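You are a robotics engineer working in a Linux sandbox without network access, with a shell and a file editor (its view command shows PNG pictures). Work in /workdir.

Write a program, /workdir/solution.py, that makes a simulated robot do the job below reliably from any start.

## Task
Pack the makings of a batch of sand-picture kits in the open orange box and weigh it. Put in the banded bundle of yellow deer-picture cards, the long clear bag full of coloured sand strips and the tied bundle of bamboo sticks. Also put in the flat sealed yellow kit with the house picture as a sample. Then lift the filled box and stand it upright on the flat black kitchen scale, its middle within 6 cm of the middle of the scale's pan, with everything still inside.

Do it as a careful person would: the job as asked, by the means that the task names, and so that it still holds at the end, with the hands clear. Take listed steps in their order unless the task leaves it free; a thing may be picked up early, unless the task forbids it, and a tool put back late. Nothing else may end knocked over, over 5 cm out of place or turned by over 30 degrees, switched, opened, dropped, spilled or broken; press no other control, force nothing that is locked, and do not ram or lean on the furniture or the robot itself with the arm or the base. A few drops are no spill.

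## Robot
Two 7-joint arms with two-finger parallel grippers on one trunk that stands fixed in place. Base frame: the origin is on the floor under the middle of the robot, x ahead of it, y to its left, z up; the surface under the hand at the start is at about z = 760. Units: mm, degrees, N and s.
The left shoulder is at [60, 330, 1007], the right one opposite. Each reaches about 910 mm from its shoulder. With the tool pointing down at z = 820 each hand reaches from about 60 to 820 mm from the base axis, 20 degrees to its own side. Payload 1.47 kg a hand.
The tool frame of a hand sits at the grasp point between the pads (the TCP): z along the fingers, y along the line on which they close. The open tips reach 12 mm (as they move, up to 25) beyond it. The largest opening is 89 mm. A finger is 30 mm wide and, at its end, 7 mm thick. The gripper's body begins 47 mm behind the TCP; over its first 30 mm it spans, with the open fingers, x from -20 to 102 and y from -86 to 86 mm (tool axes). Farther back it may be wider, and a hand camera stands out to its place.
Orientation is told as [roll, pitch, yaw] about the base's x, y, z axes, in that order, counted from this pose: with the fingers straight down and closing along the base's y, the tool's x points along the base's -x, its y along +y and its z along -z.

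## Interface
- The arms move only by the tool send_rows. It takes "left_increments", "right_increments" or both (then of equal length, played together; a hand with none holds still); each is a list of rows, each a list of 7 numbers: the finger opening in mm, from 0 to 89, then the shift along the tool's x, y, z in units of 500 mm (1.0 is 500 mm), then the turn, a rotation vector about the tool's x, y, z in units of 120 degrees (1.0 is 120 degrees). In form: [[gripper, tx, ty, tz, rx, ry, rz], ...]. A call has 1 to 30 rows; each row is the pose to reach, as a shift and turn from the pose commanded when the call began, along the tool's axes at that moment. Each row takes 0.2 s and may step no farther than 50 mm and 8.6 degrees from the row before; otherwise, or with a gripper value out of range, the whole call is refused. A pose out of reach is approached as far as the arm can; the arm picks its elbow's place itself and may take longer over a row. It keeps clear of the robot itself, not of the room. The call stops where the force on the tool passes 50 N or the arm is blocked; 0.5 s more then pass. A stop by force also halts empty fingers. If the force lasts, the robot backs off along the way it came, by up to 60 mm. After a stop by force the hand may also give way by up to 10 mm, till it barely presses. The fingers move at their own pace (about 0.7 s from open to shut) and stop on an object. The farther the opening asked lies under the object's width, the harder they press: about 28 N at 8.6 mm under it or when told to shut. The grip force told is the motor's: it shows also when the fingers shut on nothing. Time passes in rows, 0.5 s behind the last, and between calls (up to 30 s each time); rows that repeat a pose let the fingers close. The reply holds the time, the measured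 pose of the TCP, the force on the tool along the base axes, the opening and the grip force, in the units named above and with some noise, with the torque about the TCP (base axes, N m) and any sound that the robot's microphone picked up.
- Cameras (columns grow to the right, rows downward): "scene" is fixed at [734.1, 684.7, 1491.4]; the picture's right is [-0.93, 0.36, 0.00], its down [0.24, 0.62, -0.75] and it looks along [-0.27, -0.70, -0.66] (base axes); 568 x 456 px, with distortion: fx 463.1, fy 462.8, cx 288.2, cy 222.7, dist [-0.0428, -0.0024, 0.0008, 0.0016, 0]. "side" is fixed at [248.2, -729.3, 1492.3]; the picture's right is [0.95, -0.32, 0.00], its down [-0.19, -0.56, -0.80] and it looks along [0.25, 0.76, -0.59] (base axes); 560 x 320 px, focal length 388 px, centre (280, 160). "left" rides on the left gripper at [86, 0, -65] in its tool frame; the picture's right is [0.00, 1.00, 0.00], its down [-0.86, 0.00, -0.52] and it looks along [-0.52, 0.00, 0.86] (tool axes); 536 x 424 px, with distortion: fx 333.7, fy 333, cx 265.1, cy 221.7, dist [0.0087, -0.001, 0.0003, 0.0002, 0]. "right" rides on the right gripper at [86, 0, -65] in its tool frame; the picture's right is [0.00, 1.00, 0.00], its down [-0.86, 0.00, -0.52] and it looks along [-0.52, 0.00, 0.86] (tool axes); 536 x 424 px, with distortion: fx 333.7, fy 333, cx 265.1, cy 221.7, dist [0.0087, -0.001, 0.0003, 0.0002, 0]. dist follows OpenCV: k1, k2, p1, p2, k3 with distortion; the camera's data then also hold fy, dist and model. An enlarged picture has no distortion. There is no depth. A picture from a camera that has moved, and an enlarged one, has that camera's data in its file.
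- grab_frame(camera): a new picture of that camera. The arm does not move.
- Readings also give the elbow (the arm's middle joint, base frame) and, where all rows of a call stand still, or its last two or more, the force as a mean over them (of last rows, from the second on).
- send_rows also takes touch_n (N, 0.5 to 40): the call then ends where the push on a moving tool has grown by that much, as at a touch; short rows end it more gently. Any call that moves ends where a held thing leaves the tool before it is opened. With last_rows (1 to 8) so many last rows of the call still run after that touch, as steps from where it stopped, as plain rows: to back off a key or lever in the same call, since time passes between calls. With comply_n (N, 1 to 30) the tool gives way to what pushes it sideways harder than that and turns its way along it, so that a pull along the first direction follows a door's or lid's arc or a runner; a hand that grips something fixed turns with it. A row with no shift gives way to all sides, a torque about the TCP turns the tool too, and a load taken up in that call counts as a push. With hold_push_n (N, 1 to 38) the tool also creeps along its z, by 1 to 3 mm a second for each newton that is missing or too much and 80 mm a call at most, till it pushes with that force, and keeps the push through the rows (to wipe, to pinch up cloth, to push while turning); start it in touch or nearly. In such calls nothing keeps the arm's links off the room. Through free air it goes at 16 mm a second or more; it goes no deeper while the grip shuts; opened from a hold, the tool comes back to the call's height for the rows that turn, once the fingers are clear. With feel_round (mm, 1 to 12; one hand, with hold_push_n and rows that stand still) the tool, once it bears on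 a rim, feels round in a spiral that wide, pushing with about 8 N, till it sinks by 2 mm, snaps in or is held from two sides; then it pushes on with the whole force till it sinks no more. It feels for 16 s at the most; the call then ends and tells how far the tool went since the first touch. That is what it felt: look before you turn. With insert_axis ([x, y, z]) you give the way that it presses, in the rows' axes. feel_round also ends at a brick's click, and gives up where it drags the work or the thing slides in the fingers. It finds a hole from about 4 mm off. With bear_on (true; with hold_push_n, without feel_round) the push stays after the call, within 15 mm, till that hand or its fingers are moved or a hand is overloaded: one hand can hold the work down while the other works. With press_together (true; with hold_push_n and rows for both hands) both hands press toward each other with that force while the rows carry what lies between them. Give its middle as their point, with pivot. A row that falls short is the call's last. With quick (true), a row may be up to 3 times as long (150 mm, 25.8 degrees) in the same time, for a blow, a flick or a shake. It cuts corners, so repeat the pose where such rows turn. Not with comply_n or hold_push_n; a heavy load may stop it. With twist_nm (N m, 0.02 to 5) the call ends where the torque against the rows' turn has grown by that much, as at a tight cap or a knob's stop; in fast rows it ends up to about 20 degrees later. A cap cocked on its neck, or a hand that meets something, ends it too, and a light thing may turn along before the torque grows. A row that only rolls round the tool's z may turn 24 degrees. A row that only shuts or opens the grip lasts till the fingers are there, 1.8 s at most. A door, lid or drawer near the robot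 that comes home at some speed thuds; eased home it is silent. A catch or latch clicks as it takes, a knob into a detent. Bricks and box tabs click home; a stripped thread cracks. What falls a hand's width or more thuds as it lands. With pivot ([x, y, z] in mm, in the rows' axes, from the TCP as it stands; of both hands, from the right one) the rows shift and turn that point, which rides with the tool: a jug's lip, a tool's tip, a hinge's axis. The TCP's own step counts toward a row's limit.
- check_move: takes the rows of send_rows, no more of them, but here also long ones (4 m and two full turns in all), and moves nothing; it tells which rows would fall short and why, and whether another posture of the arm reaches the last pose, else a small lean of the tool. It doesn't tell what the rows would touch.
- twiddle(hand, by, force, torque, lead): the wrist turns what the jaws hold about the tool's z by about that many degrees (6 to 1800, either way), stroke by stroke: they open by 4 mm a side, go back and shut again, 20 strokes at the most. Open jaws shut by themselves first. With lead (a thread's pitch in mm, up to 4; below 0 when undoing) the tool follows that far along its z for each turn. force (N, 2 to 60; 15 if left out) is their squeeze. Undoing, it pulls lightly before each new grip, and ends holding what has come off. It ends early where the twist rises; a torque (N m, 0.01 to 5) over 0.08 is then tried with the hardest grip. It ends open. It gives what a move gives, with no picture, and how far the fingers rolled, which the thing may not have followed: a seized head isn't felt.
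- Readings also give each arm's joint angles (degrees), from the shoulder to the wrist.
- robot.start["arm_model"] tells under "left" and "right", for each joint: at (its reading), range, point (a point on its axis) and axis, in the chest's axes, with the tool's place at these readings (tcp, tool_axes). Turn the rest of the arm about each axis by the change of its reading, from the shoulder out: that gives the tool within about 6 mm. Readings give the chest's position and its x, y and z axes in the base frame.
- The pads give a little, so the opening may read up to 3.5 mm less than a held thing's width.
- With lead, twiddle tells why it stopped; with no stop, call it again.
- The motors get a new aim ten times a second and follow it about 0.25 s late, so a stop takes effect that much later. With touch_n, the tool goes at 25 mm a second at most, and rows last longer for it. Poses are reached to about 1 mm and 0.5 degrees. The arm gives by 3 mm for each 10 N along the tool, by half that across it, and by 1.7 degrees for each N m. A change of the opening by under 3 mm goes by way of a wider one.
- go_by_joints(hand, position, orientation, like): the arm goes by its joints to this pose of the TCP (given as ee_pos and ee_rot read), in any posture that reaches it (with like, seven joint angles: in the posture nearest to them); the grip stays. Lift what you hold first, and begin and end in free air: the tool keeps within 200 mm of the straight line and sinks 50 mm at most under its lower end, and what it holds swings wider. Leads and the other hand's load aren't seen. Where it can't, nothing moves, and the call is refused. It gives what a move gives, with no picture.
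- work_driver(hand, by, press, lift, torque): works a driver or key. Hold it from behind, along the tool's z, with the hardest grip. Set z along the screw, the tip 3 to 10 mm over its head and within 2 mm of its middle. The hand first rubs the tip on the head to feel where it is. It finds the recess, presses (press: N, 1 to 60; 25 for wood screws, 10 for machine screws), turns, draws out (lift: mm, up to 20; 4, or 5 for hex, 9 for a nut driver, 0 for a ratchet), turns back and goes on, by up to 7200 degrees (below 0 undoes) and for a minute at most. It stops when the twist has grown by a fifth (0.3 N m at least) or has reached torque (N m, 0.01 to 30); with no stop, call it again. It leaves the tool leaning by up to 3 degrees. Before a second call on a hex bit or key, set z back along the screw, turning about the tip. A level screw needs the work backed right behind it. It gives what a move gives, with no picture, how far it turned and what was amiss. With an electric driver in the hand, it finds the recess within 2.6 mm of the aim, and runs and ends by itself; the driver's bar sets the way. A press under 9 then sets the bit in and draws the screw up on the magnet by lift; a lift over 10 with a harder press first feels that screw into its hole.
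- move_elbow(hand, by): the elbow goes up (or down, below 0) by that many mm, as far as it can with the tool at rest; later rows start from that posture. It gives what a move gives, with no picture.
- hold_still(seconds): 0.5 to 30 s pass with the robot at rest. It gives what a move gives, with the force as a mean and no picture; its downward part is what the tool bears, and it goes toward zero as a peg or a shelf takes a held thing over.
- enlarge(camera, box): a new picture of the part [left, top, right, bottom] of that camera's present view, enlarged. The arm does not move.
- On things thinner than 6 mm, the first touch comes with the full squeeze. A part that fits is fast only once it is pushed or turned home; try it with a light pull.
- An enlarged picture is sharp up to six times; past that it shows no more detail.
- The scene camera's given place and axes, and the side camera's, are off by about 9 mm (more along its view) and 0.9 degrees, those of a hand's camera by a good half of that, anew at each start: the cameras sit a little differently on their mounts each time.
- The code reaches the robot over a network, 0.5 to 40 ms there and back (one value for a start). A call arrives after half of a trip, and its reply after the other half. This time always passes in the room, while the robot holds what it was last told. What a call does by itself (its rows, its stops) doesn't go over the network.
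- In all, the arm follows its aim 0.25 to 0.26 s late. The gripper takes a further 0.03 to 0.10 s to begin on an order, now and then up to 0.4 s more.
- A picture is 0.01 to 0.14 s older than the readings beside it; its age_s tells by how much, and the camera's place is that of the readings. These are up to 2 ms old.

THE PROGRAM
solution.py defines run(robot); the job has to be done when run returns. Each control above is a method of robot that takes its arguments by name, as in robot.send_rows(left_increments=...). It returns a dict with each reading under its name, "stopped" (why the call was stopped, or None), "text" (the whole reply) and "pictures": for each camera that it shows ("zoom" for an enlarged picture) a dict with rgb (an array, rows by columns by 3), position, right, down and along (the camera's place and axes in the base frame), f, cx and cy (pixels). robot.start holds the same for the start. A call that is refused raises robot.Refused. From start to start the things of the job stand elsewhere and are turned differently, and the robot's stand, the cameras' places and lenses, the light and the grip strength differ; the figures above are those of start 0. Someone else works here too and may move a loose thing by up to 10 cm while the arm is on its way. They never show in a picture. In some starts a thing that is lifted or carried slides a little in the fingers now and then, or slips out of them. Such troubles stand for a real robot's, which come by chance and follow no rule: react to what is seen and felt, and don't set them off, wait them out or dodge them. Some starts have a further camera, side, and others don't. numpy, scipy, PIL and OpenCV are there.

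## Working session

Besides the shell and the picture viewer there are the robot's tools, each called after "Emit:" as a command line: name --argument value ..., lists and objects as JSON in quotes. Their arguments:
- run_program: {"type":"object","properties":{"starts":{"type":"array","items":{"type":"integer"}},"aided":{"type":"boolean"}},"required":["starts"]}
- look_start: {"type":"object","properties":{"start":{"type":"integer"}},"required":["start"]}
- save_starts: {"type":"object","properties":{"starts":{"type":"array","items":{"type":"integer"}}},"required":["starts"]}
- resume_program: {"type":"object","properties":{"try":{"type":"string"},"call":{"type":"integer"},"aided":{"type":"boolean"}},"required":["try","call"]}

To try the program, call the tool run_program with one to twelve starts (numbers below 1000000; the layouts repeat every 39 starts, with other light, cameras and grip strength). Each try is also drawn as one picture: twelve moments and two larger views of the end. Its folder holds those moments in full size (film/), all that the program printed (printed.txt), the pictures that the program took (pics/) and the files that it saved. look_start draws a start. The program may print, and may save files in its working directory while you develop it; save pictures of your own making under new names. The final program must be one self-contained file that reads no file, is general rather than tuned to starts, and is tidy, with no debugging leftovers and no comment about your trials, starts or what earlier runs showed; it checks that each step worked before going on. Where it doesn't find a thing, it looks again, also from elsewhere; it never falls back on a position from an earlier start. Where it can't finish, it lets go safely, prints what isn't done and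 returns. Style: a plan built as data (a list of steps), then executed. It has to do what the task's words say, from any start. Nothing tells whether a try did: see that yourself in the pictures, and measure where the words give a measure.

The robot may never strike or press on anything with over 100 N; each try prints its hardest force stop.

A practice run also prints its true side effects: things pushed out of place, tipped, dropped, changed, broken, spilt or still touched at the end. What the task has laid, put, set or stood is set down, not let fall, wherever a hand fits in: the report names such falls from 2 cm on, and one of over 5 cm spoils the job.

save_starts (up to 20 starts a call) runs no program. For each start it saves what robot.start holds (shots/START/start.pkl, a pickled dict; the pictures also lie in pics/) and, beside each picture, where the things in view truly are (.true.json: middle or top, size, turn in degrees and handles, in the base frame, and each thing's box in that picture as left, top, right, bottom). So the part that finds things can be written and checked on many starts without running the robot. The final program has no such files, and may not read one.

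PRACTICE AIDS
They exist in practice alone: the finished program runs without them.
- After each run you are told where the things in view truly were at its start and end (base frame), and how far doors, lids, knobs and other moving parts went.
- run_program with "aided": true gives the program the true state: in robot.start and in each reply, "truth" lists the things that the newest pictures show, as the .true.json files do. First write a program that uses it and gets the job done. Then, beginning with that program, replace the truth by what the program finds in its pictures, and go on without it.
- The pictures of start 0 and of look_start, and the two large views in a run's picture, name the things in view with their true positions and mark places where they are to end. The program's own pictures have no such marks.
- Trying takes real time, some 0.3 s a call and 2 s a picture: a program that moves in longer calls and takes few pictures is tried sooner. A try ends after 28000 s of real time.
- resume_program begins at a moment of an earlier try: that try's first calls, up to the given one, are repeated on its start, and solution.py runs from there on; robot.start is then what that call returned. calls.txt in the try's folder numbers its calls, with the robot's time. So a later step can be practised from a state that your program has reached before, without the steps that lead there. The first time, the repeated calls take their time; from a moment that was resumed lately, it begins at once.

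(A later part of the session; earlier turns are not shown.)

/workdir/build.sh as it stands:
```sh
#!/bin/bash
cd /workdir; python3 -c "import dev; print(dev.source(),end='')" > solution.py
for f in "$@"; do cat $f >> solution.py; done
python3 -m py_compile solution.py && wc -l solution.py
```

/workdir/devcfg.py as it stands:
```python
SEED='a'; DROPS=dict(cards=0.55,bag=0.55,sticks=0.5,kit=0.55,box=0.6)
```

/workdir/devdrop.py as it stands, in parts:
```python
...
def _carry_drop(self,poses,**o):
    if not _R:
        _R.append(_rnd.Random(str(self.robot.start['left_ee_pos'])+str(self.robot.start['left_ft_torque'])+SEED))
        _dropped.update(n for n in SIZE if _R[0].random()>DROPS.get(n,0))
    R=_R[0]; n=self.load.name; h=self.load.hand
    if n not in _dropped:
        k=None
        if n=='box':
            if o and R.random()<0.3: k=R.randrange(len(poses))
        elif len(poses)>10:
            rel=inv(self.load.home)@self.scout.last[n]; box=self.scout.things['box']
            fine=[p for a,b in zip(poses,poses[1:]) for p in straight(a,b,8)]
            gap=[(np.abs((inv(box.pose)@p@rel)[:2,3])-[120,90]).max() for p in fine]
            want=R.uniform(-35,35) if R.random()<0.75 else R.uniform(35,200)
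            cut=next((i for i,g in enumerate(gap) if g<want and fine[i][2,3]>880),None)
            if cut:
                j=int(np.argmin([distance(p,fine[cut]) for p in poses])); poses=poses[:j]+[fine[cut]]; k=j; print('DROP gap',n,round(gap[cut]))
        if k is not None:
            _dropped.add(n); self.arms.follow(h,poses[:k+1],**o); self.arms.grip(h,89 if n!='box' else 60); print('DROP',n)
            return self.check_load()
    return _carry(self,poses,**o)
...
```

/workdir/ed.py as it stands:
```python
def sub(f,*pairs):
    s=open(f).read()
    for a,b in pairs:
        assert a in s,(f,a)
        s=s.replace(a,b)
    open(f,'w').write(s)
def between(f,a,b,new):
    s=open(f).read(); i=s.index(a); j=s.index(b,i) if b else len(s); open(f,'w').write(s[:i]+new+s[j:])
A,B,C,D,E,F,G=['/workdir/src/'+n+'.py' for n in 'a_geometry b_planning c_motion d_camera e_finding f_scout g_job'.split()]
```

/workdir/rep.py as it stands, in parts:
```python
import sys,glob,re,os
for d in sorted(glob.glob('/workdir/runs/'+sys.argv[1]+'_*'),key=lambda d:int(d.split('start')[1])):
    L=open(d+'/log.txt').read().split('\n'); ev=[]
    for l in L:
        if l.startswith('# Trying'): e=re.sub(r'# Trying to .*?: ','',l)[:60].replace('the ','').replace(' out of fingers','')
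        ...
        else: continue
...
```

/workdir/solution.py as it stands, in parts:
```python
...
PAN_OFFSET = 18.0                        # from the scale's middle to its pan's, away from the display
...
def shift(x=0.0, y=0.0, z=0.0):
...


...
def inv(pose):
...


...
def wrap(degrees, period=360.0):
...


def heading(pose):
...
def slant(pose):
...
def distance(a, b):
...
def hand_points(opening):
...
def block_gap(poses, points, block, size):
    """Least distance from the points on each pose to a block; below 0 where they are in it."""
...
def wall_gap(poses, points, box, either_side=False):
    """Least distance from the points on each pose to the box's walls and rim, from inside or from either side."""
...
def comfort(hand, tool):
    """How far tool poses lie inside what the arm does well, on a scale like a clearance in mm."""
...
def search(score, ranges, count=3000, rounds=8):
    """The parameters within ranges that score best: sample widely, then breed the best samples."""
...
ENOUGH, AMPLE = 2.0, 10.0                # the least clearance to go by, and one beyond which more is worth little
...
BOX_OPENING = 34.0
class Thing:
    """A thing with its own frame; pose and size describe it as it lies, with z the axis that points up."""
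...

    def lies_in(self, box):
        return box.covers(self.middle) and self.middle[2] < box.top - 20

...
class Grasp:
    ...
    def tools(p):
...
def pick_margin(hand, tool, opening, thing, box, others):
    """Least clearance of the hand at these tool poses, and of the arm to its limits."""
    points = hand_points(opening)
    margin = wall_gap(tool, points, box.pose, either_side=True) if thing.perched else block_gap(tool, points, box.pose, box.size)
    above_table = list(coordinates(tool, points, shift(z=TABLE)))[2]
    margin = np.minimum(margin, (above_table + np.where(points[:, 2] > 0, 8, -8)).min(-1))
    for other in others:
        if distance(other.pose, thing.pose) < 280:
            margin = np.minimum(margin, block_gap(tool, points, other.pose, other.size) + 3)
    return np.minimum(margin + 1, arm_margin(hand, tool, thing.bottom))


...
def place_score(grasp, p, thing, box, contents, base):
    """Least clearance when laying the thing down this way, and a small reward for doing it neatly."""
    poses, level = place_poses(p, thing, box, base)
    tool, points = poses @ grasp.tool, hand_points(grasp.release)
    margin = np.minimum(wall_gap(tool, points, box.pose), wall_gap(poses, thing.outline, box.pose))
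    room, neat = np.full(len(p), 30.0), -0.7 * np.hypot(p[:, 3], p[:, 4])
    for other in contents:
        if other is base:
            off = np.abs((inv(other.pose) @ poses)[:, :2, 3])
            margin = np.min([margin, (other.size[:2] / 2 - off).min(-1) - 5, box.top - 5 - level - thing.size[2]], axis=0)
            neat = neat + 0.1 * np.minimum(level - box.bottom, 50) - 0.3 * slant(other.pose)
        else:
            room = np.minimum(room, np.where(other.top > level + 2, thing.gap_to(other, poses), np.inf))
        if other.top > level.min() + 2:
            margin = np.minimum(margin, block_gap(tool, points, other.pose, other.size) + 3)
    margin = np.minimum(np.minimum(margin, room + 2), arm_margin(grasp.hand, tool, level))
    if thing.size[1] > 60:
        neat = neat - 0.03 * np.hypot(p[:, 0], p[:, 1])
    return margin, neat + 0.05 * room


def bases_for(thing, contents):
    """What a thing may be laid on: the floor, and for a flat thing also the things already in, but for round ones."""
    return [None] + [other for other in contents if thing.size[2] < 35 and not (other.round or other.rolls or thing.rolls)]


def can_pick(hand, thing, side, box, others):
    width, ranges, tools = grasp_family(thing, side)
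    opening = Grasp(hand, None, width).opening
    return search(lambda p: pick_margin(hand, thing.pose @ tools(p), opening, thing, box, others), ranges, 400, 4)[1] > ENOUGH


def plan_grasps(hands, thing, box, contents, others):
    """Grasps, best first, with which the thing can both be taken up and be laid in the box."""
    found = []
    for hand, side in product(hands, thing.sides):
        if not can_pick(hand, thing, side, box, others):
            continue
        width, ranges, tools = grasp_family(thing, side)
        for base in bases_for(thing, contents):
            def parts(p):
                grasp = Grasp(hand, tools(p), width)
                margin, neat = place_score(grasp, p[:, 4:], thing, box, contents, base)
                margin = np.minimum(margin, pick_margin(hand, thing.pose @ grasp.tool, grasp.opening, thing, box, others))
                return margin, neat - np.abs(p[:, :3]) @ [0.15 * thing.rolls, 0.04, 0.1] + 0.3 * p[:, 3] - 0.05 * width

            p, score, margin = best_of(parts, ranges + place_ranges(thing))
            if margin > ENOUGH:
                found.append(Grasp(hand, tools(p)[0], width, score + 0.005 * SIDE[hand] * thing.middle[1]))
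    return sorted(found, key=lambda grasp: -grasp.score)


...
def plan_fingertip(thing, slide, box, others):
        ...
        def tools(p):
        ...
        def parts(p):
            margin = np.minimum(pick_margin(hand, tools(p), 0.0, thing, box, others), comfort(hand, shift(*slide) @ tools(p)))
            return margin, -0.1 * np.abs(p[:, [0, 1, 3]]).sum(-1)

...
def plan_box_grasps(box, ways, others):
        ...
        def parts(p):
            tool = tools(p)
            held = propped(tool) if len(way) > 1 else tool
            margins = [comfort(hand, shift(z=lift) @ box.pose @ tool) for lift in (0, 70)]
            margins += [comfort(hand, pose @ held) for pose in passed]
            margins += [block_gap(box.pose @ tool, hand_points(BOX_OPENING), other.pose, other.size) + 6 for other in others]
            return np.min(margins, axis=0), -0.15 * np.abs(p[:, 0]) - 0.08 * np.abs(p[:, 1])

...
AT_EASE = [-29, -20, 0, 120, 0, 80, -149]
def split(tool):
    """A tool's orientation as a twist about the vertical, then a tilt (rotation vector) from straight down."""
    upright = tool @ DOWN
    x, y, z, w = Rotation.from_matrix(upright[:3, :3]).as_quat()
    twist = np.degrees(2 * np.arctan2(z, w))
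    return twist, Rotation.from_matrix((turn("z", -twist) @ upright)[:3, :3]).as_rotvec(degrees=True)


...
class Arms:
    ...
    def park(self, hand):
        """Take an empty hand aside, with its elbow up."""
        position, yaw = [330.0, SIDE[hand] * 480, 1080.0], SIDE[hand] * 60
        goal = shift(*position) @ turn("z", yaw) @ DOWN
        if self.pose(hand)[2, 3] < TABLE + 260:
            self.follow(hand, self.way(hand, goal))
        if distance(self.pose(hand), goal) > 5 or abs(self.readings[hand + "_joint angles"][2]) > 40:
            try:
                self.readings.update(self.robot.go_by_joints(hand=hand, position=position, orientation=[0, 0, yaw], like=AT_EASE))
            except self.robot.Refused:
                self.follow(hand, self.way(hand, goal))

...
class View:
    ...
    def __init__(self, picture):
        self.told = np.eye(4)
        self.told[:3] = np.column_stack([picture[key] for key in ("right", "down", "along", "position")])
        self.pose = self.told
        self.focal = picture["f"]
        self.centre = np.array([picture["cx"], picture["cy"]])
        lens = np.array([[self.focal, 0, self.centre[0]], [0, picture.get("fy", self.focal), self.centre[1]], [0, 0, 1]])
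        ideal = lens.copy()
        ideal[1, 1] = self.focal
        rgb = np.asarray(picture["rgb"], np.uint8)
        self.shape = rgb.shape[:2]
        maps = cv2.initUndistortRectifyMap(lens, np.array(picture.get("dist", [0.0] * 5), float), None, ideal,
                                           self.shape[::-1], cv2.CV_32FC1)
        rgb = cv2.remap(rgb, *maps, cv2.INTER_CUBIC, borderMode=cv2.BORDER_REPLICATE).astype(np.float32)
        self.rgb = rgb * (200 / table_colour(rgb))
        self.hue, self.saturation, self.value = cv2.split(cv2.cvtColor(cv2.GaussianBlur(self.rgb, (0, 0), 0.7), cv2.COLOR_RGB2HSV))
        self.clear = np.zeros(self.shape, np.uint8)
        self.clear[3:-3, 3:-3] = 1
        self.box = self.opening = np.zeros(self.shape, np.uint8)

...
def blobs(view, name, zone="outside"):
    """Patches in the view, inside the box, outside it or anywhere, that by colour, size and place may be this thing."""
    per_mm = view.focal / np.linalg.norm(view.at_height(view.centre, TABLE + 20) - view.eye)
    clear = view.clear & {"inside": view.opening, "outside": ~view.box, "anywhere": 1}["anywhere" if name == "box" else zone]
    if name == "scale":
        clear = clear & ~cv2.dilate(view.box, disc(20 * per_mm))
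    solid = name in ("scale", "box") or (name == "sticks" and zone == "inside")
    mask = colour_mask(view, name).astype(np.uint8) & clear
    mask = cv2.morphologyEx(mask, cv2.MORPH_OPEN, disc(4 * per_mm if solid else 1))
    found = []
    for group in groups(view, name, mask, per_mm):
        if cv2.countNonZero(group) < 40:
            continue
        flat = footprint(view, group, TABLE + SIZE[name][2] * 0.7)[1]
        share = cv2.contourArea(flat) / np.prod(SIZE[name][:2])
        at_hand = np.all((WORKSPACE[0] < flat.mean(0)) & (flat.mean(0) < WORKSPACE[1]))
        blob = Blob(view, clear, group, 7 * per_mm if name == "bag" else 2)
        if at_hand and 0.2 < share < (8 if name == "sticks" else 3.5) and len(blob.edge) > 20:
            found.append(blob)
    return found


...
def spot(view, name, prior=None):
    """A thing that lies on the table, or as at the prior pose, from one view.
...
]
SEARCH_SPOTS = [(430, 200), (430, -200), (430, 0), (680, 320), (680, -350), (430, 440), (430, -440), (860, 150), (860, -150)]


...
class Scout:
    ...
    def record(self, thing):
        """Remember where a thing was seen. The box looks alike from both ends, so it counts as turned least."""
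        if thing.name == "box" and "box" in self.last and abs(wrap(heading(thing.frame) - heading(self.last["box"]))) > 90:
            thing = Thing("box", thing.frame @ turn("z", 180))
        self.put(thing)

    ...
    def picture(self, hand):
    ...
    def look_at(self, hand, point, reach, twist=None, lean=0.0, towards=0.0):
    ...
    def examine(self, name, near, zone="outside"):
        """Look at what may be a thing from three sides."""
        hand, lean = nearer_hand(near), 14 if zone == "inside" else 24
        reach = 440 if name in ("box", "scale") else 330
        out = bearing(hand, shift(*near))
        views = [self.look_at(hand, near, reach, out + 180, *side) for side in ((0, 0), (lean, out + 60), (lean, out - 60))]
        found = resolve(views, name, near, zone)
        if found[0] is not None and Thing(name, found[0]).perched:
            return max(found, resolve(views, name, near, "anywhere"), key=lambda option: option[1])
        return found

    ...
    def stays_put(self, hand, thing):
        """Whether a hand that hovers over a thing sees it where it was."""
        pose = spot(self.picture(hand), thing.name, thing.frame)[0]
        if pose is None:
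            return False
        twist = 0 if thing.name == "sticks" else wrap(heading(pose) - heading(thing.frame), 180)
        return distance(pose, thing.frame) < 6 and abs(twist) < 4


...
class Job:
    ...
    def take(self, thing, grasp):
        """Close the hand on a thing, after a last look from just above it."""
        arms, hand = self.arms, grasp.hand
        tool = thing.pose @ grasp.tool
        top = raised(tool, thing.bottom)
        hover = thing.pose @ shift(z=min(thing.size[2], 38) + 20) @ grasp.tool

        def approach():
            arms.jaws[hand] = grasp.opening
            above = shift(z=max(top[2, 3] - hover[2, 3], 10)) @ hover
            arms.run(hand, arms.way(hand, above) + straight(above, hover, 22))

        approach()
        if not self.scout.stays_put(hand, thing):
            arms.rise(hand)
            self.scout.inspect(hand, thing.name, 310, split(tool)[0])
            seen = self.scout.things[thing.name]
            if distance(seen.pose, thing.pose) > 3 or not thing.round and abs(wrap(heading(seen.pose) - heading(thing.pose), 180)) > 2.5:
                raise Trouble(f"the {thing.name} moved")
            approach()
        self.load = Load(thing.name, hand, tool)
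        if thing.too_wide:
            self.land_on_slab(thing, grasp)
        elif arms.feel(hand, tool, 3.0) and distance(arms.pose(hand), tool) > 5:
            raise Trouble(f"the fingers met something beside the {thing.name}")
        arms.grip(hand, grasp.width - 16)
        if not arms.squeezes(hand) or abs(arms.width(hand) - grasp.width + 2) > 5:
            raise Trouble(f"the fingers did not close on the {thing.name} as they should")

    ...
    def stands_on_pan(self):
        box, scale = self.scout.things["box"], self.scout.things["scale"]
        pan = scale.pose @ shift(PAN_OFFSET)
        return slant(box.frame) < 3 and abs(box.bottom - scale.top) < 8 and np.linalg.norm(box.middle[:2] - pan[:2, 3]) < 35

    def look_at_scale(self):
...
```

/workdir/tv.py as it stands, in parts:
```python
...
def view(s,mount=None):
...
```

```bash
cd /workdir && python3 - <<'E'
from ed import *
sub(B,('''    margin = wall_gap(tool, points, box.pose, either_side=True) if thing.perched else block_gap(tool, points, box.pose, box.size)
''','''    if thing.perched:
        margin = wall_gap(tool, points, box.pose, either_side=True)
    else:
        margin = block_gap(tool, points, box.pose, box.size)
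'''),
('''            off = np.abs((inv(other.pose) @ poses)[:, :2, 3])
            margin = np.min([margin, (other.size[:2] / 2 - off).min(-1) - 5, box.top - 5 - level - thing.size[2]], axis=0)
''','''            support = (other.size[:2] / 2 - np.abs((inv(other.pose) @ poses)[:, :2, 3])).min(-1)
            headroom = box.top - level - thing.size[2]
            margin = np.minimum(margin, np.minimum(support, headroom) - 5)
'''),
('''    return [None] + [other for other in contents if thing.size[2] < 35 and not (other.round or other.rolls or thing.rolls)]
''','''    if thing.size[2] > 35 or thing.rolls:
        return [None]
    return [None] + [other for other in contents if not (other.round or other.rolls)]
'''),
('''    """What a thing may be laid on: the floor, and for a flat thing also the things already in, but for round ones."""''',
'''    """What a thing may be laid on: the floor (None), and for a flat thing also the flat things already in."""'''),
('''    return search(lambda p: pick_margin(hand, thing.pose @ tools(p), opening, thing, box, others), ranges, 400, 4)[1] > ENOUGH
''','''    _, margin = search(lambda p: pick_margin(hand, thing.pose @ tools(p), opening, thing, box, others), ranges, 400, 4)
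    return margin > ENOUGH
'''),
('''                margin = np.minimum(margin, pick_margin(hand, thing.pose @ grasp.tool, grasp.opening, thing, box, others))
                return margin, neat - np.abs(p[:, :3]) @ [0.15 * thing.rolls, 0.04, 0.1] + 0.3 * p[:, 3] - 0.05 * width
''','''                free = pick_margin(hand, thing.pose @ grasp.tool, grasp.opening, thing, box, others)
                firm = 0.3 * p[:, 3] - np.abs(p[:, :3]) @ [0.15 * thing.rolls, 0.04, 0.1] - 0.05 * width
                return np.minimum(margin, free), neat + firm
'''),
('''            margin = np.minimum(pick_margin(hand, tools(p), 0.0, thing, box, others), comfort(hand, shift(*slide) @ tools(p)))
''','''            tool = tools(p)
            margin = np.minimum(pick_margin(hand, tool, 0.0, thing, box, others), comfort(hand, shift(*slide) @ tool))
'''),
('''            margins += [block_gap(box.pose @ tool, hand_points(BOX_OPENING), other.pose, other.size) + 6 for other in others]
''','''            margins += [block_gap(box.pose @ tool, points, other.pose, other.size) + 6 for other in others]
'''),
('''    found = []
    for hand, wall, flip, way in''','''    found, points = [], hand_points(BOX_OPENING)
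    for hand, wall, flip, way in'''))
sub(C,('''                self.readings.update(self.robot.go_by_joints(hand=hand, position=position, orientation=[0, 0, yaw], like=AT_EASE))
''','''                reply = self.robot.go_by_joints(hand=hand, position=position, orientation=[0, 0, yaw], like=AT_EASE)
                self.readings.update(reply)
'''),
('''    x, y, z, w = Rotation.from_matrix(upright[:3, :3]).as_quat()
''','''    *_, z, w = Rotation.from_matrix(upright[:3, :3]).as_quat()
'''))
sub(D,('''        lens = np.array([[self.focal, 0, self.centre[0]], [0, picture.get("fy", self.focal), self.centre[1]], [0, 0, 1]])
        ideal = lens.copy()
        ideal[1, 1] = self.focal
''','''        lens, ideal = (np.array([[self.focal, 0, self.centre[0]], [0, fy, self.centre[1]], [0, 0, 1]])
                       for fy in (picture.get("fy", self.focal), self.focal))
'''),
('''        self.hue, self.saturation, self.value = cv2.split(cv2.cvtColor(cv2.GaussianBlur(self.rgb, (0, 0), 0.7), cv2.COLOR_RGB2HSV))
''','''        smooth = cv2.GaussianBlur(self.rgb, (0, 0), 0.7)
        self.hue, self.saturation, self.value = cv2.split(cv2.cvtColor(smooth, cv2.COLOR_RGB2HSV))
'''))
sub(E,('''    clear = view.clear & {"inside": view.opening, "outside": ~view.box, "anywhere": 1}["anywhere" if name == "box" else zone]
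    if name == "scale":''','''    clear = view.clear
    if name != "box" and zone != "anywhere":
        clear = clear & (view.opening if zone == "inside" else ~view.box)
    if name == "scale":'''))
sub(F,('''SEARCH_SPOTS = [(430, 200), (430, -200), (430, 0), (680, 320), (680, -350), (430, 440), (430, -440), (860, 150), (860, -150)]
''','''SEARCH_SPOTS = [                         # a grid of places from which the whole workspace is seen
    (430, 440), (430, 200), (430, 0), (430, -200), (430, -440), (680, 320), (680, -350), (860, 150), (860, -150),
]
'''),
('''        if thing.name == "box" and "box" in self.last and abs(wrap(heading(thing.frame) - heading(self.last["box"]))) > 90:
''','''        before = self.last.get(thing.name, thing.frame)
        if thing.name == "box" and abs(wrap(heading(thing.frame) - heading(before))) > 90:
'''),
('''        views = [self.look_at(hand, near, reach, out + 180, *side) for side in ((0, 0), (lean, out + 60), (lean, out - 60))]
''','''        sides = (0, 0), (lean, out + 60), (lean, out - 60)
        views = [self.look_at(hand, near, reach, out + 180, *side) for side in sides]
'''),
('''        pose = spot(self.picture(hand), thing.name, thing.frame)[0]
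        if pose is None:
            return False
        twist = 0 if thing.name == "sticks" else wrap(heading(pose) - heading(thing.frame), 180)
        return distance(pose, thing.frame) < 6 and abs(twist) < 4
''','''        pose = spot(self.picture(hand), thing.name, thing.frame)[0]
        return pose is not None and Thing(thing.name, pose).lies_as(thing, 6, 4)
'''))
sub(B,('''    def lies_in(self, box):''','''    def lies_as(self, other, mm, degrees):
        twist = wrap(heading(self.pose) - heading(other.pose), 180)
        return distance(self.pose, other.pose) < mm and (self.name == "sticks" or abs(twist) < degrees)

    def lies_in(self, box):'''))
sub(G,('''            seen = self.scout.things[thing.name]
            if distance(seen.pose, thing.pose) > 3 or not thing.round and abs(wrap(heading(seen.pose) - heading(thing.pose), 180)) > 2.5:
''','''            if not self.scout.things[thing.name].lies_as(thing, 3, 2.5):
'''),
('''        pan = scale.pose @ shift(PAN_OFFSET)
        return slant(box.frame) < 3 and abs(box.bottom - scale.top) < 8 and np.linalg.norm(box.middle[:2] - pan[:2, 3]) < 35
''','''        off_middle = np.linalg.norm(box.middle[:2] - (scale.pose @ shift(PAN_OFFSET))[:2, 3])
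        return slant(box.frame) < 3 and abs(box.bottom - scale.top) < 8 and off_middle < 35
'''))
E
./build.sh; awk 'length>120{print FILENAME":"FNR": "length}' src/*.py; sed -n '/^class Thing/,/^def plan_slide/p' solution.py
```

```text
1805 solution.py
class Thing:
    """A thing with its own frame; pose and size describe it as it lies, with z the axis that points up."""

    def __init__(self, name, frame):
        self.name, self.frame = name, frame
        axes = frame[:3, :3]
        up = int(np.argmax(np.abs(axes[2])))
        length, width = sorted({0, 1, 2} - {up}, key=lambda axis: -SIZE[name][axis])
        x, z = axes[:, length], axes[:, up] * np.sign(axes[2, up])
        self.rolls = name == "sticks" and up != 2
        if self.rolls:
            z = unit([0, 0, 1] - x * x[2])
        self.pose = frame.copy()
        self.pose[:3, :3] = np.column_stack([x, np.cross(z, x), z])
        self.size = SIZE[name][[length, width, up]]
        self.middle = frame[:3, 3]
        half_height = np.abs(self.pose[2, :3]) @ self.size / 2
        self.bottom, self.top = self.middle[2] - half_height, self.middle[2] + half_height
        self.round = self.size[0] == self.size[1]
        self.too_wide = self.size[1] > WIDEST
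        self.perched = name != "box" and self.top > TABLE + SIZE["box"][2]

    @property
    def outline(self):
        if not self.round:
            return outline(self.size)
        ring = apply(turn("z", np.arange(0, 360, 30)), np.array([[0.5, 0, -0.5], [0.5, 0, 0.5]]) * self.size)
        return ring.reshape(-1, 3)

    @property
    def sides(self):
        """The turns of the hand about the thing at which the jaws span it."""
        return (0, 180) if self.round or self.size[0] > WIDEST - 20 else (0, 90, 180, 270)

    def laid(self, pose):
        """The same thing with the same side up, at another pose."""
        return Thing(self.name, pose @ inv(self.pose) @ self.frame)

    def covers(self, point):
        return np.all(np.abs((inv(self.pose) @ shift(*point))[:2, 3]) < self.size[:2] / 2 - BOX_LIP)

    def lies_as(self, other, mm, degrees):
        twist = wrap(heading(self.pose) - heading(other.pose), 180)
        return distance(self.pose, other.pose) < mm and (self.name == "sticks" or abs(twist) < degrees)

    def lies_in(self, box):
        return box.covers(self.middle) and self.middle[2] < box.top - 20

    def gap_to(self, other, poses):
        """The level distance between this thing, were it at these poses, and another."""
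        tall = [1, 1, 30]
        return np.minimum(block_gap(poses, self.outline, other.pose, other.size * tall),
                          block_gap(other.pose, other.outline, poses, self.size * tall))


@dataclass
class Grasp:
    hand: str
    tool: np.ndarray     # the tool's pose in the thing's pose
    width: float         # what the jaws close on
    score: float = 0.0

    @property
    def opening(self):
        return min(WIDEST, self.width + 20)

    @property
    def release(self):
        return min(WIDEST, self.width + 8)


def worth(margin):
    return np.minimum(margin, AMPLE) + 0.1 * np.clip(margin - AMPLE, 0, 15) + 2 * np.minimum(margin - 6, 0)


def best_of(parts, ranges, count=3000):
    """Search for a good clearance together with a reward: the parameters, their score and clearance."""
    def score(p):
        margin, reward = parts(p)
        return worth(margin) + reward

    p, value = search(score, ranges, count)
    return p[None], value, parts(p[None])[0][0]


def grasp_family(thing, side):
    """The ways to hold a thing from above: width, parameter ranges and a map from those to tool poses.

    The parameters are the swing round a round thing, the pitch, the shift along it and the grip's depth.
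    """
    if thing.too_wide:
        width = KIT_STRIP_SIZE[1]
        height = KIT_SLAB + tip_reach(width) - thing.size[2] / 2
        tool = shift(*KIT_STRIP, height) @ turn("z", side) @ DOWN
        return width, [(0, 0)] * 4, lambda p: np.tile(tool, (len(p), 1, 1))
    length, width = np.roll(thing.size[:2], side // 90)
    deepest = min(38.0, thing.size[2] - 3.0)
    axis, swing = ("z", 90.0) if thing.round else ("x", 14.0 * (thing.rolls and width < length))
    along = 0.2 * length * (width < length)

    def tools(p):
        pitch, roll = np.radians(p[:, 1]), np.radians(p[:, 0]) * (axis == "x")
        tips = tip_reach(width - 3) * np.cos(pitch) + 16 * np.abs(np.sin(pitch)) + 0.8 * width * np.abs(roll)
        grip = shift(p[:, 2] + 10 * np.sin(pitch), 0, thing.size[2] / 2 - p[:, 3] + tips) @ turn("y", p[:, 1]) @ DOWN
        return turn("z", side) @ turn(axis, p[:, 0]) @ grip

    return width, [(-swing, swing), (-40, 40), (-along, along), (min(24.0, deepest - 5), deepest)], tools


def raised(tool, underside):
    """Tool poses lifted so far that a thing with its underside at this height clears the rim."""
    return shift(z=np.maximum(CARRY - underside, 20.0)) @ tool


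def arm_margin(hand, tool, underside):
    return np.minimum(comfort(hand, tool), comfort(hand, raised(tool, underside)) + 8)


def pick_margin(hand, tool, opening, thing, box, others):
    """Least clearance of the hand at these tool poses, and of the arm to its limits."""
    points = hand_points(opening)
    if thing.perched:
        margin = wall_gap(tool, points, box.pose, either_side=True)
    else:
        margin = block_gap(tool, points, box.pose, box.size)
    above_table = list(coordinates(tool, points, shift(z=TABLE)))[2]
    margin = np.minimum(margin, (above_table + np.where(points[:, 2] > 0, 8, -8)).min(-1))
    for other in others:
        if distance(other.pose, thing.pose) < 280:
            margin = np.minimum(margin, block_gap(tool, points, other.pose, other.size) + 3)
    return np.minimum(margin + 1, arm_margin(hand, tool, thing.bottom))


def place_ranges(thing):
    """A place is given by x, y and turn in the box, and by a slight lean for where reach is short."""
    lean = 0.0 if thing.size[2] > 35 else 12.0
    return [(-half, half) for half in (*BOX_INSIDE, 180.0, lean, lean)]


def place_poses(p, thing, box, base):
    """Poses in the box with the thing resting on the base, or on the floor if there is none, and their undersides."""
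    lean = turn("x", p[:, 3]) @ turn("y", p[:, 4])
    height = np.abs(lean[:, 2, :3]) @ thing.size / 2
    level = np.full(len(p), base.top if base else box.bottom + BOX_FLOOR)
    poses = box.pose @ shift(p[:, 0], p[:, 1], level + height - box.middle[2]) @ turn("z", p[:, 2]) @ lean
    if base:
        over_face = list(coordinates(poses, corners(thing.size), base.pose))[2].min(-1) - base.size[2] / 2
        sink = np.maximum(over_face / base.pose[2, 2], 0)
        poses, level = shift(z=-sink) @ poses, level - sink
    return poses, level


def place_score(grasp, p, thing, box, contents, base):
    """Least clearance when laying the thing down this way, and a small reward for doing it neatly."""
    poses, level = place_poses(p, thing, box, base)
    tool, points = poses @ grasp.tool, hand_points(grasp.release)
    margin = np.minimum(wall_gap(tool, points, box.pose), wall_gap(poses, thing.outline, box.pose))
    room, neat = np.full(len(p), 30.0), -0.7 * np.hypot(p[:, 3], p[:, 4])
    for other in contents:
        if other is base:
            support = (other.size[:2] / 2 - np.abs((inv(other.pose) @ poses)[:, :2, 3])).min(-1)
            headroom = box.top - level - thing.size[2]
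            margin = np.minimum(margin, np.minimum(support, headroom) - 5)
            neat = neat + 0.1 * np.minimum(level - box.bottom, 50) - 0.3 * slant(other.pose)
        else:
            room = np.minimum(room, np.where(other.top > level + 2, thing.gap_to(other, poses), np.inf))
        if other.top > level.min() + 2:
            margin = np.minimum(margin, block_gap(tool, points, other.pose, other.size) + 3)
    margin = np.minimum(np.minimum(margin, room + 2), arm_margin(grasp.hand, tool, level))
    if thing.size[1] > 60:
        neat = neat - 0.03 * np.hypot(p[:, 0], p[:, 1])
    return margin, neat + 0.05 * room


def bases_for(thing, contents):
    """What a thing may be laid on: the floor (None), and for a flat thing also the flat things already in."""
    if thing.size[2] > 35 or thing.rolls:
        return [None]
    return [None] + [other for other in contents if not (other.round or other.rolls)]


def can_pick(hand, thing, side, box, others):
    width, ranges, tools = grasp_family(thing, side)
    opening = Grasp(hand, None, width).opening
    _, margin = search(lambda p: pick_margin(hand, thing.pose @ tools(p), opening, thing, box, others), ranges, 400, 4)
    return margin > ENOUGH


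def plan_grasps(hands, thing, box, contents, others):
    """Grasps, best first, with which the thing can both be taken up and be laid in the box."""
    found = []
    for hand, side in product(hands, thing.sides):
        if not can_pick(hand, thing, side, box, others):
            continue
        width, ranges, tools = grasp_family(thing, side)
        for base in bases_for(thing, contents):
            def parts(p):
                grasp = Grasp(hand, tools(p), width)
                margin, neat = place_score(grasp, p[:, 4:], thing, box, contents, base)
                free = pick_margin(hand, thing.pose @ grasp.tool, grasp.opening, thing, box, others)
                firm = 0.3 * p[:, 3] - np.abs(p[:, :3]) @ [0.15 * thing.rolls, 0.04, 0.1] - 0.05 * width
                return np.minimum(margin, free), neat + firm

            p, score, margin = best_of(parts, ranges + place_ranges(thing))
            if margin > ENOUGH:
                found.append(Grasp(hand, tools(p)[0], width, score + 0.005 * SIDE[hand] * thing.middle[1]))
    return sorted(found, key=lambda grasp: -grasp.score)


def plan_place(thing, grasp, box, contents):
    """Where in the box to lay a held thing: its pose there, or None if there is no room."""
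    found = []
    for base in bases_for(thing, contents):
        p, score, margin = best_of(lambda p: place_score(grasp, p, thing, box, contents, base), place_ranges(thing))
        if margin > 0:
            found.append((score, place_poses(p, thing, box, base)[0][0]))
    return max(found, key=lambda place: place[0])[1] if found else None


def plan_slide(thing, others, reach, wish):
```

```bash
cd /workdir && sed -i "s/want=R.uniform(-35,35) if R.random()<0.75 else R.uniform(35,200)/want=R.uniform(-70,-25) if R.random()<0.45 else R.uniform(30,110) if n=='kit' else R.uniform(0,90)/" devdrop.py && echo "SEED='b'; DROPS=dict(cards=0.6,bag=0.6,sticks=0.7,kit=0.5,box=0.3)" > devcfg.py && ./build.sh devlog.py devlog2.py devcfg.py devdrop.py
```

```text
1912 solution.py
```

Emit:
run_program --starts '[1,8,18,19,21,22,24,26,32,38]' --aided true

```text
start 1: the program ran to its end; ended at 388 s after 185 calls; force stops 0; side effects: card bundle was dropped, not set down; card bundle was let fall 14 cm into its place; picture: runs/031_start1/film.png
truly, at the start (base frame, mm): card bundle middle [478.0, -407.0, 770.0], turned 1.0 degrees; orange delivery box middle [790.0, 40.0, 815.0], turned -90.0 degrees; bag of sand strips middle [508.0, 52.0, 772.0], turned 17.0 degrees; stick bundle middle [746.0, 227.0, 792.0], turned 9.0 degrees; stiff sealed kit middle [505.0, 421.0, 764.0], turned -84.0 degrees; kitchen scale pan top [768.0, -240.0, 778.0], turned -90.0 degrees
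truly, at the end (base frame, mm): card bundle middle [772.0, -286.0, 792.0], turned 23.0 degrees; orange delivery box middle [777.0, -239.0, 833.0], turned -90.0 degrees; bag of sand strips middle [782.0, -254.0, 814.0], turned -158.0 degrees; stick bundle middle [826.0, -163.0, 797.0], turned 2.0 degrees; stiff sealed kit middle [775.0, -263.0, 830.0], turned -14.0 degrees; kitchen scale pan top [768.0, -240.0, 778.0], turned -90.0 degrees
truly, parts that move: kitchen scale tare button slides from 0 (shut) to 2 (open) mm: -0 at the start, -0 to -0 on the way, -0 at the end

start 8: the program ran to its end; ended at 359 s after 163 calls; force stops 0; side effects: sand bulk was dropped, not set down; bag of sand strips was let fall 11 cm into its place; picture: runs/031_start8/film.png
truly, at the start (base frame, mm): card bundle middle [384.0, -242.0, 770.0], turned -111.0 degrees; orange delivery box middle [741.0, -36.0, 815.0], turned 77.0 degrees; bag of sand strips middle [518.0, -52.0, 772.0], turned 60.0 degrees; stick bundle middle [696.0, 240.0, 792.0], turned 141.0 degrees; stiff sealed kit middle [436.0, 119.0, 764.0], turned 118.0 degrees; kitchen scale pan top [718.0, -290.0, 778.0], turned -90.0 degrees
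truly, at the end (base frame, mm): card bundle middle [727.0, -293.0, 792.0], turned -135.0 degrees; orange delivery box middle [726.0, -289.0, 833.0], turned 91.0 degrees; bag of sand strips middle [713.0, -299.0, 814.0], turned -16.0 degrees; stick bundle middle [773.0, -334.0, 814.0], turned 95.0 degrees; stiff sealed kit middle [726.0, -260.0, 830.0], turned 6.0 degrees; kitchen scale pan top [718.0, -290.0, 778.0], turned -90.0 degrees; kitchen scale tare button middle [614.0, -345.0, 779.0], slid to -0.0 (shut 0.0, open 2.0)
truly, parts that move: kitchen scale tare button slides from 0 (shut) to 2 (open) mm: -0 at the start, -0 to -0 on the way, -0 at the end

start 18: the program ran to its end; ended at 2388 s after 1095 calls; force stops 0; side effects: sand bulk was dropped, not set down; stick bundle was dropped, not set down; bag of sand strips was let fall 9 cm into its place; stick bundle was let fall 10 cm into its place; picture: runs/031_start18/film.png
truly, at the start (base frame, mm): card bundle middle [400.0, -239.0, 770.0], turned -94.0 degrees; orange delivery box middle [738.0, 127.0, 815.0], turned 82.0 degrees; bag of sand strips middle [468.0, 52.0, 772.0], turned -46.0 degrees; stick bundle middle [587.0, 261.0, 792.0], turned 160.0 degrees; stiff sealed kit middle [456.0, 313.0, 764.0], turned 101.0 degrees; kitchen scale pan top [668.0, -240.0, 778.0], turned -90.0 degrees
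truly, at the end (base frame, mm): card bundle middle [744.0, 104.0, 774.0], turned -142.0 degrees; orange delivery box middle [737.0, 127.0, 815.0], turned 82.0 degrees; bag of sand strips middle [673.0, 151.0, 815.0], turned -52.0 degrees; stick bundle middle [760.0, 182.0, 778.0], turned 110.0 degrees; stiff sealed kit middle [442.0, 320.0, 764.0], turned 100.0 degrees; kitchen scale pan top [668.0, -240.0, 778.0], turned -90.0 degrees; kitchen scale tare button middle [564.0, -295.0, 779.0], slid to -0.0 (shut 0.0, open 2.0); marker pen middle [605.0, -600.0, 769.0], turned -78.0 degrees
truly, parts that move: kitchen scale tare button slides from 0 (shut) to 2 (open) mm: -0 at the start, -0 to -0 on the way, -0 at the end

start 19: the program ran to its end; ended at 537 s after 234 calls; force stops 0; side effects: none; picture: runs/031_start19/film.png
truly, at the start (base frame, mm): card bundle middle [386.0, -253.0, 770.0], turned 96.0 degrees; orange delivery box middle [689.0, 40.0, 815.0], turned -83.0 degrees; bag of sand strips middle [498.0, 4.0, 772.0], turned -11.0 degrees; stick bundle middle [616.0, 244.0, 792.0], turned -107.0 degrees; stiff sealed kit middle [457.0, 217.0, 764.0], turned 38.0 degrees; kitchen scale pan top [668.0, -290.0, 778.0], turned -90.0 degrees
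truly, at the end (base frame, mm): card bundle middle [681.0, -289.0, 792.0], turned 38.0 degrees; orange delivery box middle [677.0, -292.0, 833.0], turned -90.0 degrees; bag of sand strips middle [680.0, -300.0, 814.0], turned -151.0 degrees; stick bundle middle [677.0, -195.0, 796.0], turned 89.0 degrees; stiff sealed kit middle [683.0, -293.0, 830.0], turned -89.0 degrees; kitchen scale pan top [668.0, -290.0, 778.0], turned -90.0 degrees; kitchen scale tare button middle [564.0, -345.0, 779.0], slid to -0.0 (shut 0.0, open 2.0)
truly, parts that move: kitchen scale tare button slides from 0 (shut) to 2 (open) mm: -0 at the start, -0 to -0 on the way, -0 at the end

start 21: the program ran to its end; ended at 1177 s after 527 calls; force stops 0; side effects: kit was dropped, not set down; stiff sealed kit was let fall 10 cm into its place; picture: runs/031_start21/film.png
truly, at the start (base frame, mm): card bundle middle [373.0, -166.0, 770.0], turned 71.0 degrees; orange delivery box middle [723.0, 25.0, 815.0], turned 84.0 degrees; bag of sand strips middle [405.0, 18.0, 772.0], turned -165.0 degrees; stick bundle middle [789.0, 261.0, 792.0], turned -44.0 degrees; stiff sealed kit middle [453.0, 330.0, 764.0], turned -158.0 degrees; kitchen scale pan top [668.0, -290.0, 778.0], turned -90.0 degrees; kitchen scale tare button middle [564.0, -345.0, 779.0], slid to -0.0 (shut 0.0, open 2.0)
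truly, at the end (base frame, mm): card bundle middle [528.0, 10.0, 770.0], turned 76.0 degrees; orange delivery box middle [671.0, -287.0, 833.0], turned 90.0 degrees; bag of sand strips middle [677.0, -299.0, 794.0], turned 32.0 degrees; stick bundle middle [707.0, -210.0, 796.0], turned 118.0 degrees; stiff sealed kit middle [685.0, -260.0, 814.0], turned 67.0 degrees; kitchen scale pan top [668.0, -290.0, 778.0], turned -90.0 degrees; kitchen scale tare button middle [564.0, -345.0, 779.0], slid to -0.0 (shut 0.0, open 2.0); small usb plug middle [496.0, 727.0, 763.0], turned -30.0 degrees
truly, parts that move: kitchen scale tare button slides from 0 (shut) to 2 (open) mm: -0 at the start, -0 to -0 on the way, -0 at the end

start 22: the program ran to its end; ended at 455 s after 198 calls; force stops 0; side effects: sand bulk was dropped, not set down; kit was dropped, not set down; bag of sand strips was let fall 11 cm into its place; stiff sealed kit was let fall 13 cm into its place; picture: runs/031_start22/film.png
truly, at the start (base frame, mm): card bundle middle [396.0, -124.0, 770.0], turned 176.0 degrees; orange delivery box middle [671.0, 96.0, 815.0], turned 161.0 degrees; bag of sand strips middle [393.0, 68.0, 772.0], turned 112.0 degrees; stick bundle middle [594.0, 291.0, 792.0], turned 180.0 degrees; stiff sealed kit middle [374.0, 356.0, 764.0], turned -44.0 degrees; kitchen scale pan top [668.0, -240.0, 778.0], turned -90.0 degrees; kitchen scale tare button middle [564.0, -295.0, 779.0], slid to -0.0 (shut 0.0, open 2.0)
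truly, at the end (base frame, mm): card bundle middle [671.0, 95.0, 774.0], turned 26.0 degrees; orange delivery box middle [671.0, 96.0, 815.0], turned 161.0 degrees; bag of sand strips middle [630.0, 70.0, 796.0], turned 73.0 degrees; stick bundle middle [655.0, 160.0, 796.0], turned 157.0 degrees; stiff sealed kit middle [466.0, 258.0, 762.0], turned -125.0 degrees; kitchen scale pan top [668.0, -240.0, 778.0], turned -90.0 degrees; kitchen scale tare button middle [564.0, -295.0, 779.0], slid to -0.0 (shut 0.0, open 2.0); marker pen middle [605.0, -600.0, 769.0], turned -78.0 degrees
truly, parts that move: kitchen scale tare button slides from 0 (shut) to 2 (open) mm: -0 at the start, -0 to -0 on the way, -0 at the end

start 24: the program ran to its end; ended at 580 s after 255 calls; force stops 0; side effects: sand bulk was dropped, not set down; bag of sand strips was let fall 11 cm into its place; picture: runs/031_start24/film.png
truly, at the start (base frame, mm): card bundle middle [409.0, -134.0, 770.0], turned 180.0 degrees; orange delivery box middle [757.0, 96.0, 815.0], turned -4.0 degrees; bag of sand strips middle [484.0, 129.0, 772.0], turned -103.0 degrees; stick bundle middle [816.0, 317.0, 792.0], turned -22.0 degrees; stiff sealed kit middle [529.0, 321.0, 764.0], turned -158.0 degrees; kitchen scale pan top [718.0, -240.0, 778.0], turned -90.0 degrees
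truly, at the end (base frame, mm): card bundle middle [723.0, -243.0, 792.0], turned -142.0 degrees; orange delivery box middle [724.0, -242.0, 833.0], turned -90.0 degrees; bag of sand strips middle [723.0, -217.0, 814.0], turned 171.0 degrees; stick bundle middle [725.0, -329.0, 797.0], turned -85.0 degrees; stiff sealed kit middle [724.0, -225.0, 830.0], turned 80.0 degrees; kitchen scale pan top [718.0, -240.0, 778.0], turned -90.0 degrees
truly, parts that move: kitchen scale tare button slides from 0 (shut) to 2 (open) mm: -0 at the start, -0 to -0 on the way, -0 at the end; top stock drawer slides from 0 (shut) to 475 (open) mm: 0 at the start, 0 to 0 on the way, 0 at the end; second stock drawer slides from 0 (shut) to 475 (open) mm: 0 at the start, 0 to 0 on the way, 0 at the end

start 26: the program ran to its end; ended at 412 s after 171 calls; force stops 0; side effects: none; picture: runs/031_start26/film.png
truly, at the start (base frame, mm): card bundle middle [463.0, -361.0, 770.0], turned -76.0 degrees; orange delivery box middle [656.0, 47.0, 815.0], turned -8.0 degrees; bag of sand strips middle [425.0, 70.0, 772.0], turned 94.0 degrees; stick bundle middle [665.0, 265.0, 792.0], turned -158.0 degrees; stiff sealed kit middle [481.0, 243.0, 764.0], turned -178.0 degrees; kitchen scale pan top [668.0, -190.0, 778.0], turned -90.0 degrees
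truly, at the end (base frame, mm): card bundle middle [625.0, -133.0, 839.0], turned 180.0 degrees; orange delivery box middle [675.0, -190.0, 833.0], turned -90.0 degrees; bag of sand strips middle [712.0, -178.0, 794.0], turned -4.0 degrees; stick bundle middle [628.0, -217.0, 814.0], turned 116.0 degrees; stiff sealed kit middle [704.0, -169.0, 810.0], turned 88.0 degrees; kitchen scale pan top [668.0, -190.0, 778.0], turned -90.0 degrees; marker pen middle [605.0, -550.0, 769.0], turned -78.0 degrees; kitchen scale tare button middle [564.0, -245.0, 779.0], slid to -0.0 (shut 0.0, open 2.0)
truly, parts that move: kitchen scale tare button slides from 0 (shut) to 2 (open) mm: -0 at the start, -0 to -0 on the way, -0 at the end

start 32: the program ran to its end; ended at 747 s after 349 calls; force stops 0; side effects: card bundle was dropped, not set down; sand bulk was dropped, not set down; card bundle was let fall 8 cm into its place; bag of sand strips was let fall 11 cm into its place; picture: runs/031_start32/film.png
truly, at the start (base frame, mm): card bundle middle [538.0, -210.0, 770.0], turned 121.0 degrees; orange delivery box middle [790.0, -10.0, 815.0], turned -90.0 degrees; bag of sand strips middle [520.0, -55.0, 772.0], turned 61.0 degrees; stick bundle middle [721.0, 184.0, 792.0], turned -147.0 degrees; stiff sealed kit middle [571.0, 125.0, 764.0], turned -167.0 degrees; kitchen scale pan top [768.0, -290.0, 778.0], turned -90.0 degrees
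truly, at the end (base frame, mm): card bundle middle [755.0, -340.0, 792.0], turned -180.0 degrees; orange delivery box middle [774.0, -290.0, 833.0], turned -90.0 degrees; bag of sand strips middle [776.0, -262.0, 794.0], turned -90.0 degrees; stick bundle middle [762.0, -201.0, 814.0], turned -47.0 degrees; stiff sealed kit middle [784.0, -257.0, 810.0], turned 7.0 degrees; kitchen scale pan top [768.0, -290.0, 778.0], turned -90.0 degrees
truly, parts that move: kitchen scale tare button slides from 0 (shut) to 2 (open) mm: -0 at the start, -0 to -0 on the way, -0 at the end

start 38: the program ran to its end; ended at 467 s after 211 calls; force stops 0; side effects: none; picture: runs/031_start38/film.png
truly, at the start (base frame, mm): card bundle middle [443.0, -249.0, 770.0], turned -141.0 degrees; orange delivery box middle [807.0, -52.0, 815.0], turned -96.0 degrees; bag of sand strips middle [507.0, -101.0, 772.0], turned -103.0 degrees; stick bundle middle [672.0, 155.0, 792.0], turned -100.0 degrees; stiff sealed kit middle [448.0, 267.0, 764.0], turned -75.0 degrees; kitchen scale pan top [768.0, -290.0, 778.0], turned -90.0 degrees; kitchen scale tare button middle [664.0, -345.0, 779.0], slid to -0.0 (shut 0.0, open 2.0)
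truly, at the end (base frame, mm): card bundle middle [785.0, -306.0, 792.0], turned -141.0 degrees; orange delivery box middle [777.0, -291.0, 833.0], turned -90.0 degrees; bag of sand strips middle [778.0, -306.0, 814.0], turned -31.0 degrees; stick bundle middle [827.0, -348.0, 814.0], turned 147.0 degrees; stiff sealed kit middle [777.0, -265.0, 830.0], turned 5.0 degrees; kitchen scale pan top [768.0, -290.0, 778.0], turned -90.0 degrees
truly, parts that move: kitchen scale tare button slides from 0 (shut) to 2 (open) mm: -0 at the start, -0 to -0 on the way, -0 at the end
```

```bash
cd /workdir && python3 rep.py 031 | cut -c1-520; grep -n "Trying\|DROP\|examine\|find_in\|~ grasp\|lower high" runs/031_start18/log.txt | cut -c1-140 | sed -n '1,32p'
```

```text
031_start1 hi -5 2 -1 0 | bm 0 | DROP-61; cards slipped; kit moved; box slipped
031_start8 hi 2 2 -2 2 | bm 0 | cards moved; DROP-73; bag slipped
031_start18 hi 1 82 83 83 84 83 1 83 83 83 83 83 1 84 80 82 82 83 0 82 80 83 82 82 1 80 83 83 82 83 1 80 83 78 83 82 1 83 78 81 82 83 1 81 83 83 80 82 1 81 73 80 78 79 1 81 82 82 80 78 0 80 82 82 82 79 1 81 82 83 82 82 1 80 80 83 82 81 1 82 82 82 82 81 1 80 83 81 82 83 1 81 82 83 82 81 1 82 82 83 83 82 1 81 82 81 79 81 1 79 81 80 78 74 1 81 81 82 76 79 1 | bm 0 | DROP-40; bag slipped; could not find bag anywhere; DROP-37; sticks slipped; kit found no rest in box x10; could not find bag anywhere; kit found no rest i
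031_start19 hi 1 12 5 -2 1 | bm 0 | bag slipped x2; DROP31; sticks slipped; kit slipped
031_start21 hi 2 0 22 0 -5 0 -1 | bm 0 | DROP28; cards slipped; did not see cards at expected place x9; DROP34; sticks slipped; did not see kit at expected place x2; DROP-59; kit slipped; box sagged in fingers x5; found cards outside box; # Not done: put the bundle of deer cards in the box; # Not done: stand the filled box on the scale
031_start22 hi 1 2 | bm 0 | bag moved; DROP-39; bag slipped; DROP47; kit slipped; could not find kit anywhere x2; # Not done: put the sealed house kit in the box; # Not done: stand the filled box on the scale
031_start24 hi 1 -4 -2 0 -6 0 | bm 0 | DROP84; cards slipped; DROP-41; bag slipped; DROP37; sticks slipped; left hand had no way with sticks x3
031_start26 hi 0 1 -1 0 | bm 0 | DROP-28; cards slipped; bag moved
031_start32 hi 0 -4 8 0 | bm 0 | DROP-41; cards slipped; DROP-40; bag slipped; did not see sticks at expected place; DROP21; sticks slipped; left hand had no way with sticks; fingers did not close on kit as they should x2; DROP75; kit slipped; left hand had no way with kit; kit slipped; box slipped
031_start38 hi 2 -5 3 5 6 | bm 0 | DROP13; cards slipped; left hand had no way with kit; DROP94; kit slipped
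47:  ~ grasp right score 6.7 at [12. -0. 21.] pitch 26 place [740. 105. 776.] h38 lean 2
61:  ~ lower high 0.7
85:  ~ grasp left score 11.5 at [-5.  0. 17.] pitch 16 place [737. 120. 798.] h113 lean 3
92:# DROP gap bag -40
95:# DROP bag
96:# Trying to put the bag of sand strips in the box: the bag slipped out of the fingers
101:  ~ find_in_box None shown {'cards': 6427, 'bag': 0, 'sticks': 0, 'kit': 6427}
125:# Trying to put the bag of sand strips in the box: could not find the bag anywhere
140:  ~ grasp left score 22.1 at [-0. -0. 21.] pitch 3 place [694. 165. 795.] h121 lean 0
147:# DROP gap sticks -37
151:# DROP sticks
152:# Trying to put the bundle of bamboo sticks in the box: the sticks slipped out of the fingers
164:  ~ examine sticks [765. 187. 790.] -> sticks[762.2, 184.9, 775.5] h25 s90 0.64 True
165:  ~ find_in_box sticks[762.2, 184.9, 775.5] h25 s90 shown {'cards': 7038, 'bag': 410, 'sticks': 0, 'kit': 7113}
181:  ~ grasp left score 9.9 at [-40.  -5.  21.] pitch 0 place [734. 104. 788.] h-13 lean 1
196:  ~ lower high 82.5
203:  ~ lower high 82.7
210:  ~ lower high 83.4
217:  ~ lower high 84.0
224:  ~ lower high 83.2
226:# Trying to put the sealed house kit in the box: the kit found no rest in the box
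230:  ~ lower high 0.8
238:  ~ find_in_box None shown {'cards': 6985, 'bag': 333, 'sticks': 1203, 'kit': 7081}
249:  ~ examine kit [459. 303. 764.] -> kit[455.5, 313.5, 763.5] h100 s0 0.97 True
265:  ~ grasp left score 10.4 at [-40.  -5.  21.] pitch 0 place [736. 103. 788.] h-14 lean 0
281:  ~ lower high 82.7
288:  ~ lower high 82.6
295:  ~ lower high 82.7
302:  ~ lower high 83.3
309:  ~ lower high 83.2
311:# Trying to put the sealed house kit in the box: the kit found no rest in the box
315:  ~ lower high 0.7
```

```bash
cd /workdir && grep -n "Trying\|DROP\|examine\|find_in\|cards\[.*y" runs/031_start21/log.txt | sed 's/ t[0-9.]* [lr] n.*>>/ >>/' | cut -c1-170 | awk 'NR<14 || /find_in|cards\[.*y/' | head -50
```

```text
53:36 send_ >> cards[375,-167,770]y71t0
54:# DROP gap cards 28
55:37 send_ >> cards[597,-48,905]y48t0
56:38 send_ >> cards[578,-2,798]y76t90
57:# DROP cards
58:# Trying to put the bundle of deer cards in the box: the cards slipped out of the fingers
64:  ~ find_in_box None shown {'cards': 0, 'bag': 0, 'sticks': 0, 'kit': 0}
75:  ~ examine cards [591.   9. 770.] -> cards[577.1, -3.7, 798.5] h76 s90 0.63 True
89:# Trying to put the bundle of deer cards in the box: did not see the cards at the expected place
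95:  ~ find_in_box None shown {'cards': 0, 'bag': 0, 'sticks': 0, 'kit': 0}
106:  ~ examine cards [579.   1. 770.] -> cards[577.2, -3.9, 798.5] h76 s90 0.63 True
120:# Trying to put the bundle of deer cards in the box: did not see the cards at the expected place
126:  ~ find_in_box None shown {'cards': 0, 'bag': 0, 'sticks': 0, 'kit': 0}
156:  ~ find_in_box None shown {'cards': 0, 'bag': 0, 'sticks': 0, 'kit': 0}
186:  ~ find_in_box None shown {'cards': 0, 'bag': 0, 'sticks': 0, 'kit': 0}
215:  ~ find_in_box None shown {'cards': 0, 'bag': 0, 'sticks': 0, 'kit': 0}
259:  ~ find_in_box None shown {'cards': 0, 'bag': 0, 'sticks': 0, 'kit': 0}
289:  ~ find_in_box None shown {'cards': 0, 'bag': 0, 'sticks': 0, 'kit': 0}
320:  ~ find_in_box None shown {'cards': 0, 'bag': 0, 'sticks': 0, 'kit': 0}
421:  ~ find_in_box None shown {'cards': 1280, 'bag': 3433, 'sticks': 0, 'kit': 1356}
481:  ~ find_in_box None shown {'cards': 979, 'bag': 3228, 'sticks': 1539, 'kit': 1010}
510:  ~ find_in_box None shown {'cards': 1254, 'bag': 3392, 'sticks': 1507, 'kit': 1305}
562:  ~ find_in_box kit[734.1, 51.3, 797.3] h57 s0 shown {'cards': 1015, 'bag': 3379, 'sticks': 1594, 'kit': 1043}
575:  ~ find_in_box cards[731.6, 47.8, 784.0] h58 s0 shown {'cards': 1015, 'bag': 3379, 'sticks': 1594, 'kit': 1043}
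599:396 send_ >> cards[528,10,770]y76t180 box[654,26,879]y84t4 bag[650,15,840]y27t4 sticks[691,100,840]y112t85 kit[665,53,859]y58t4
```

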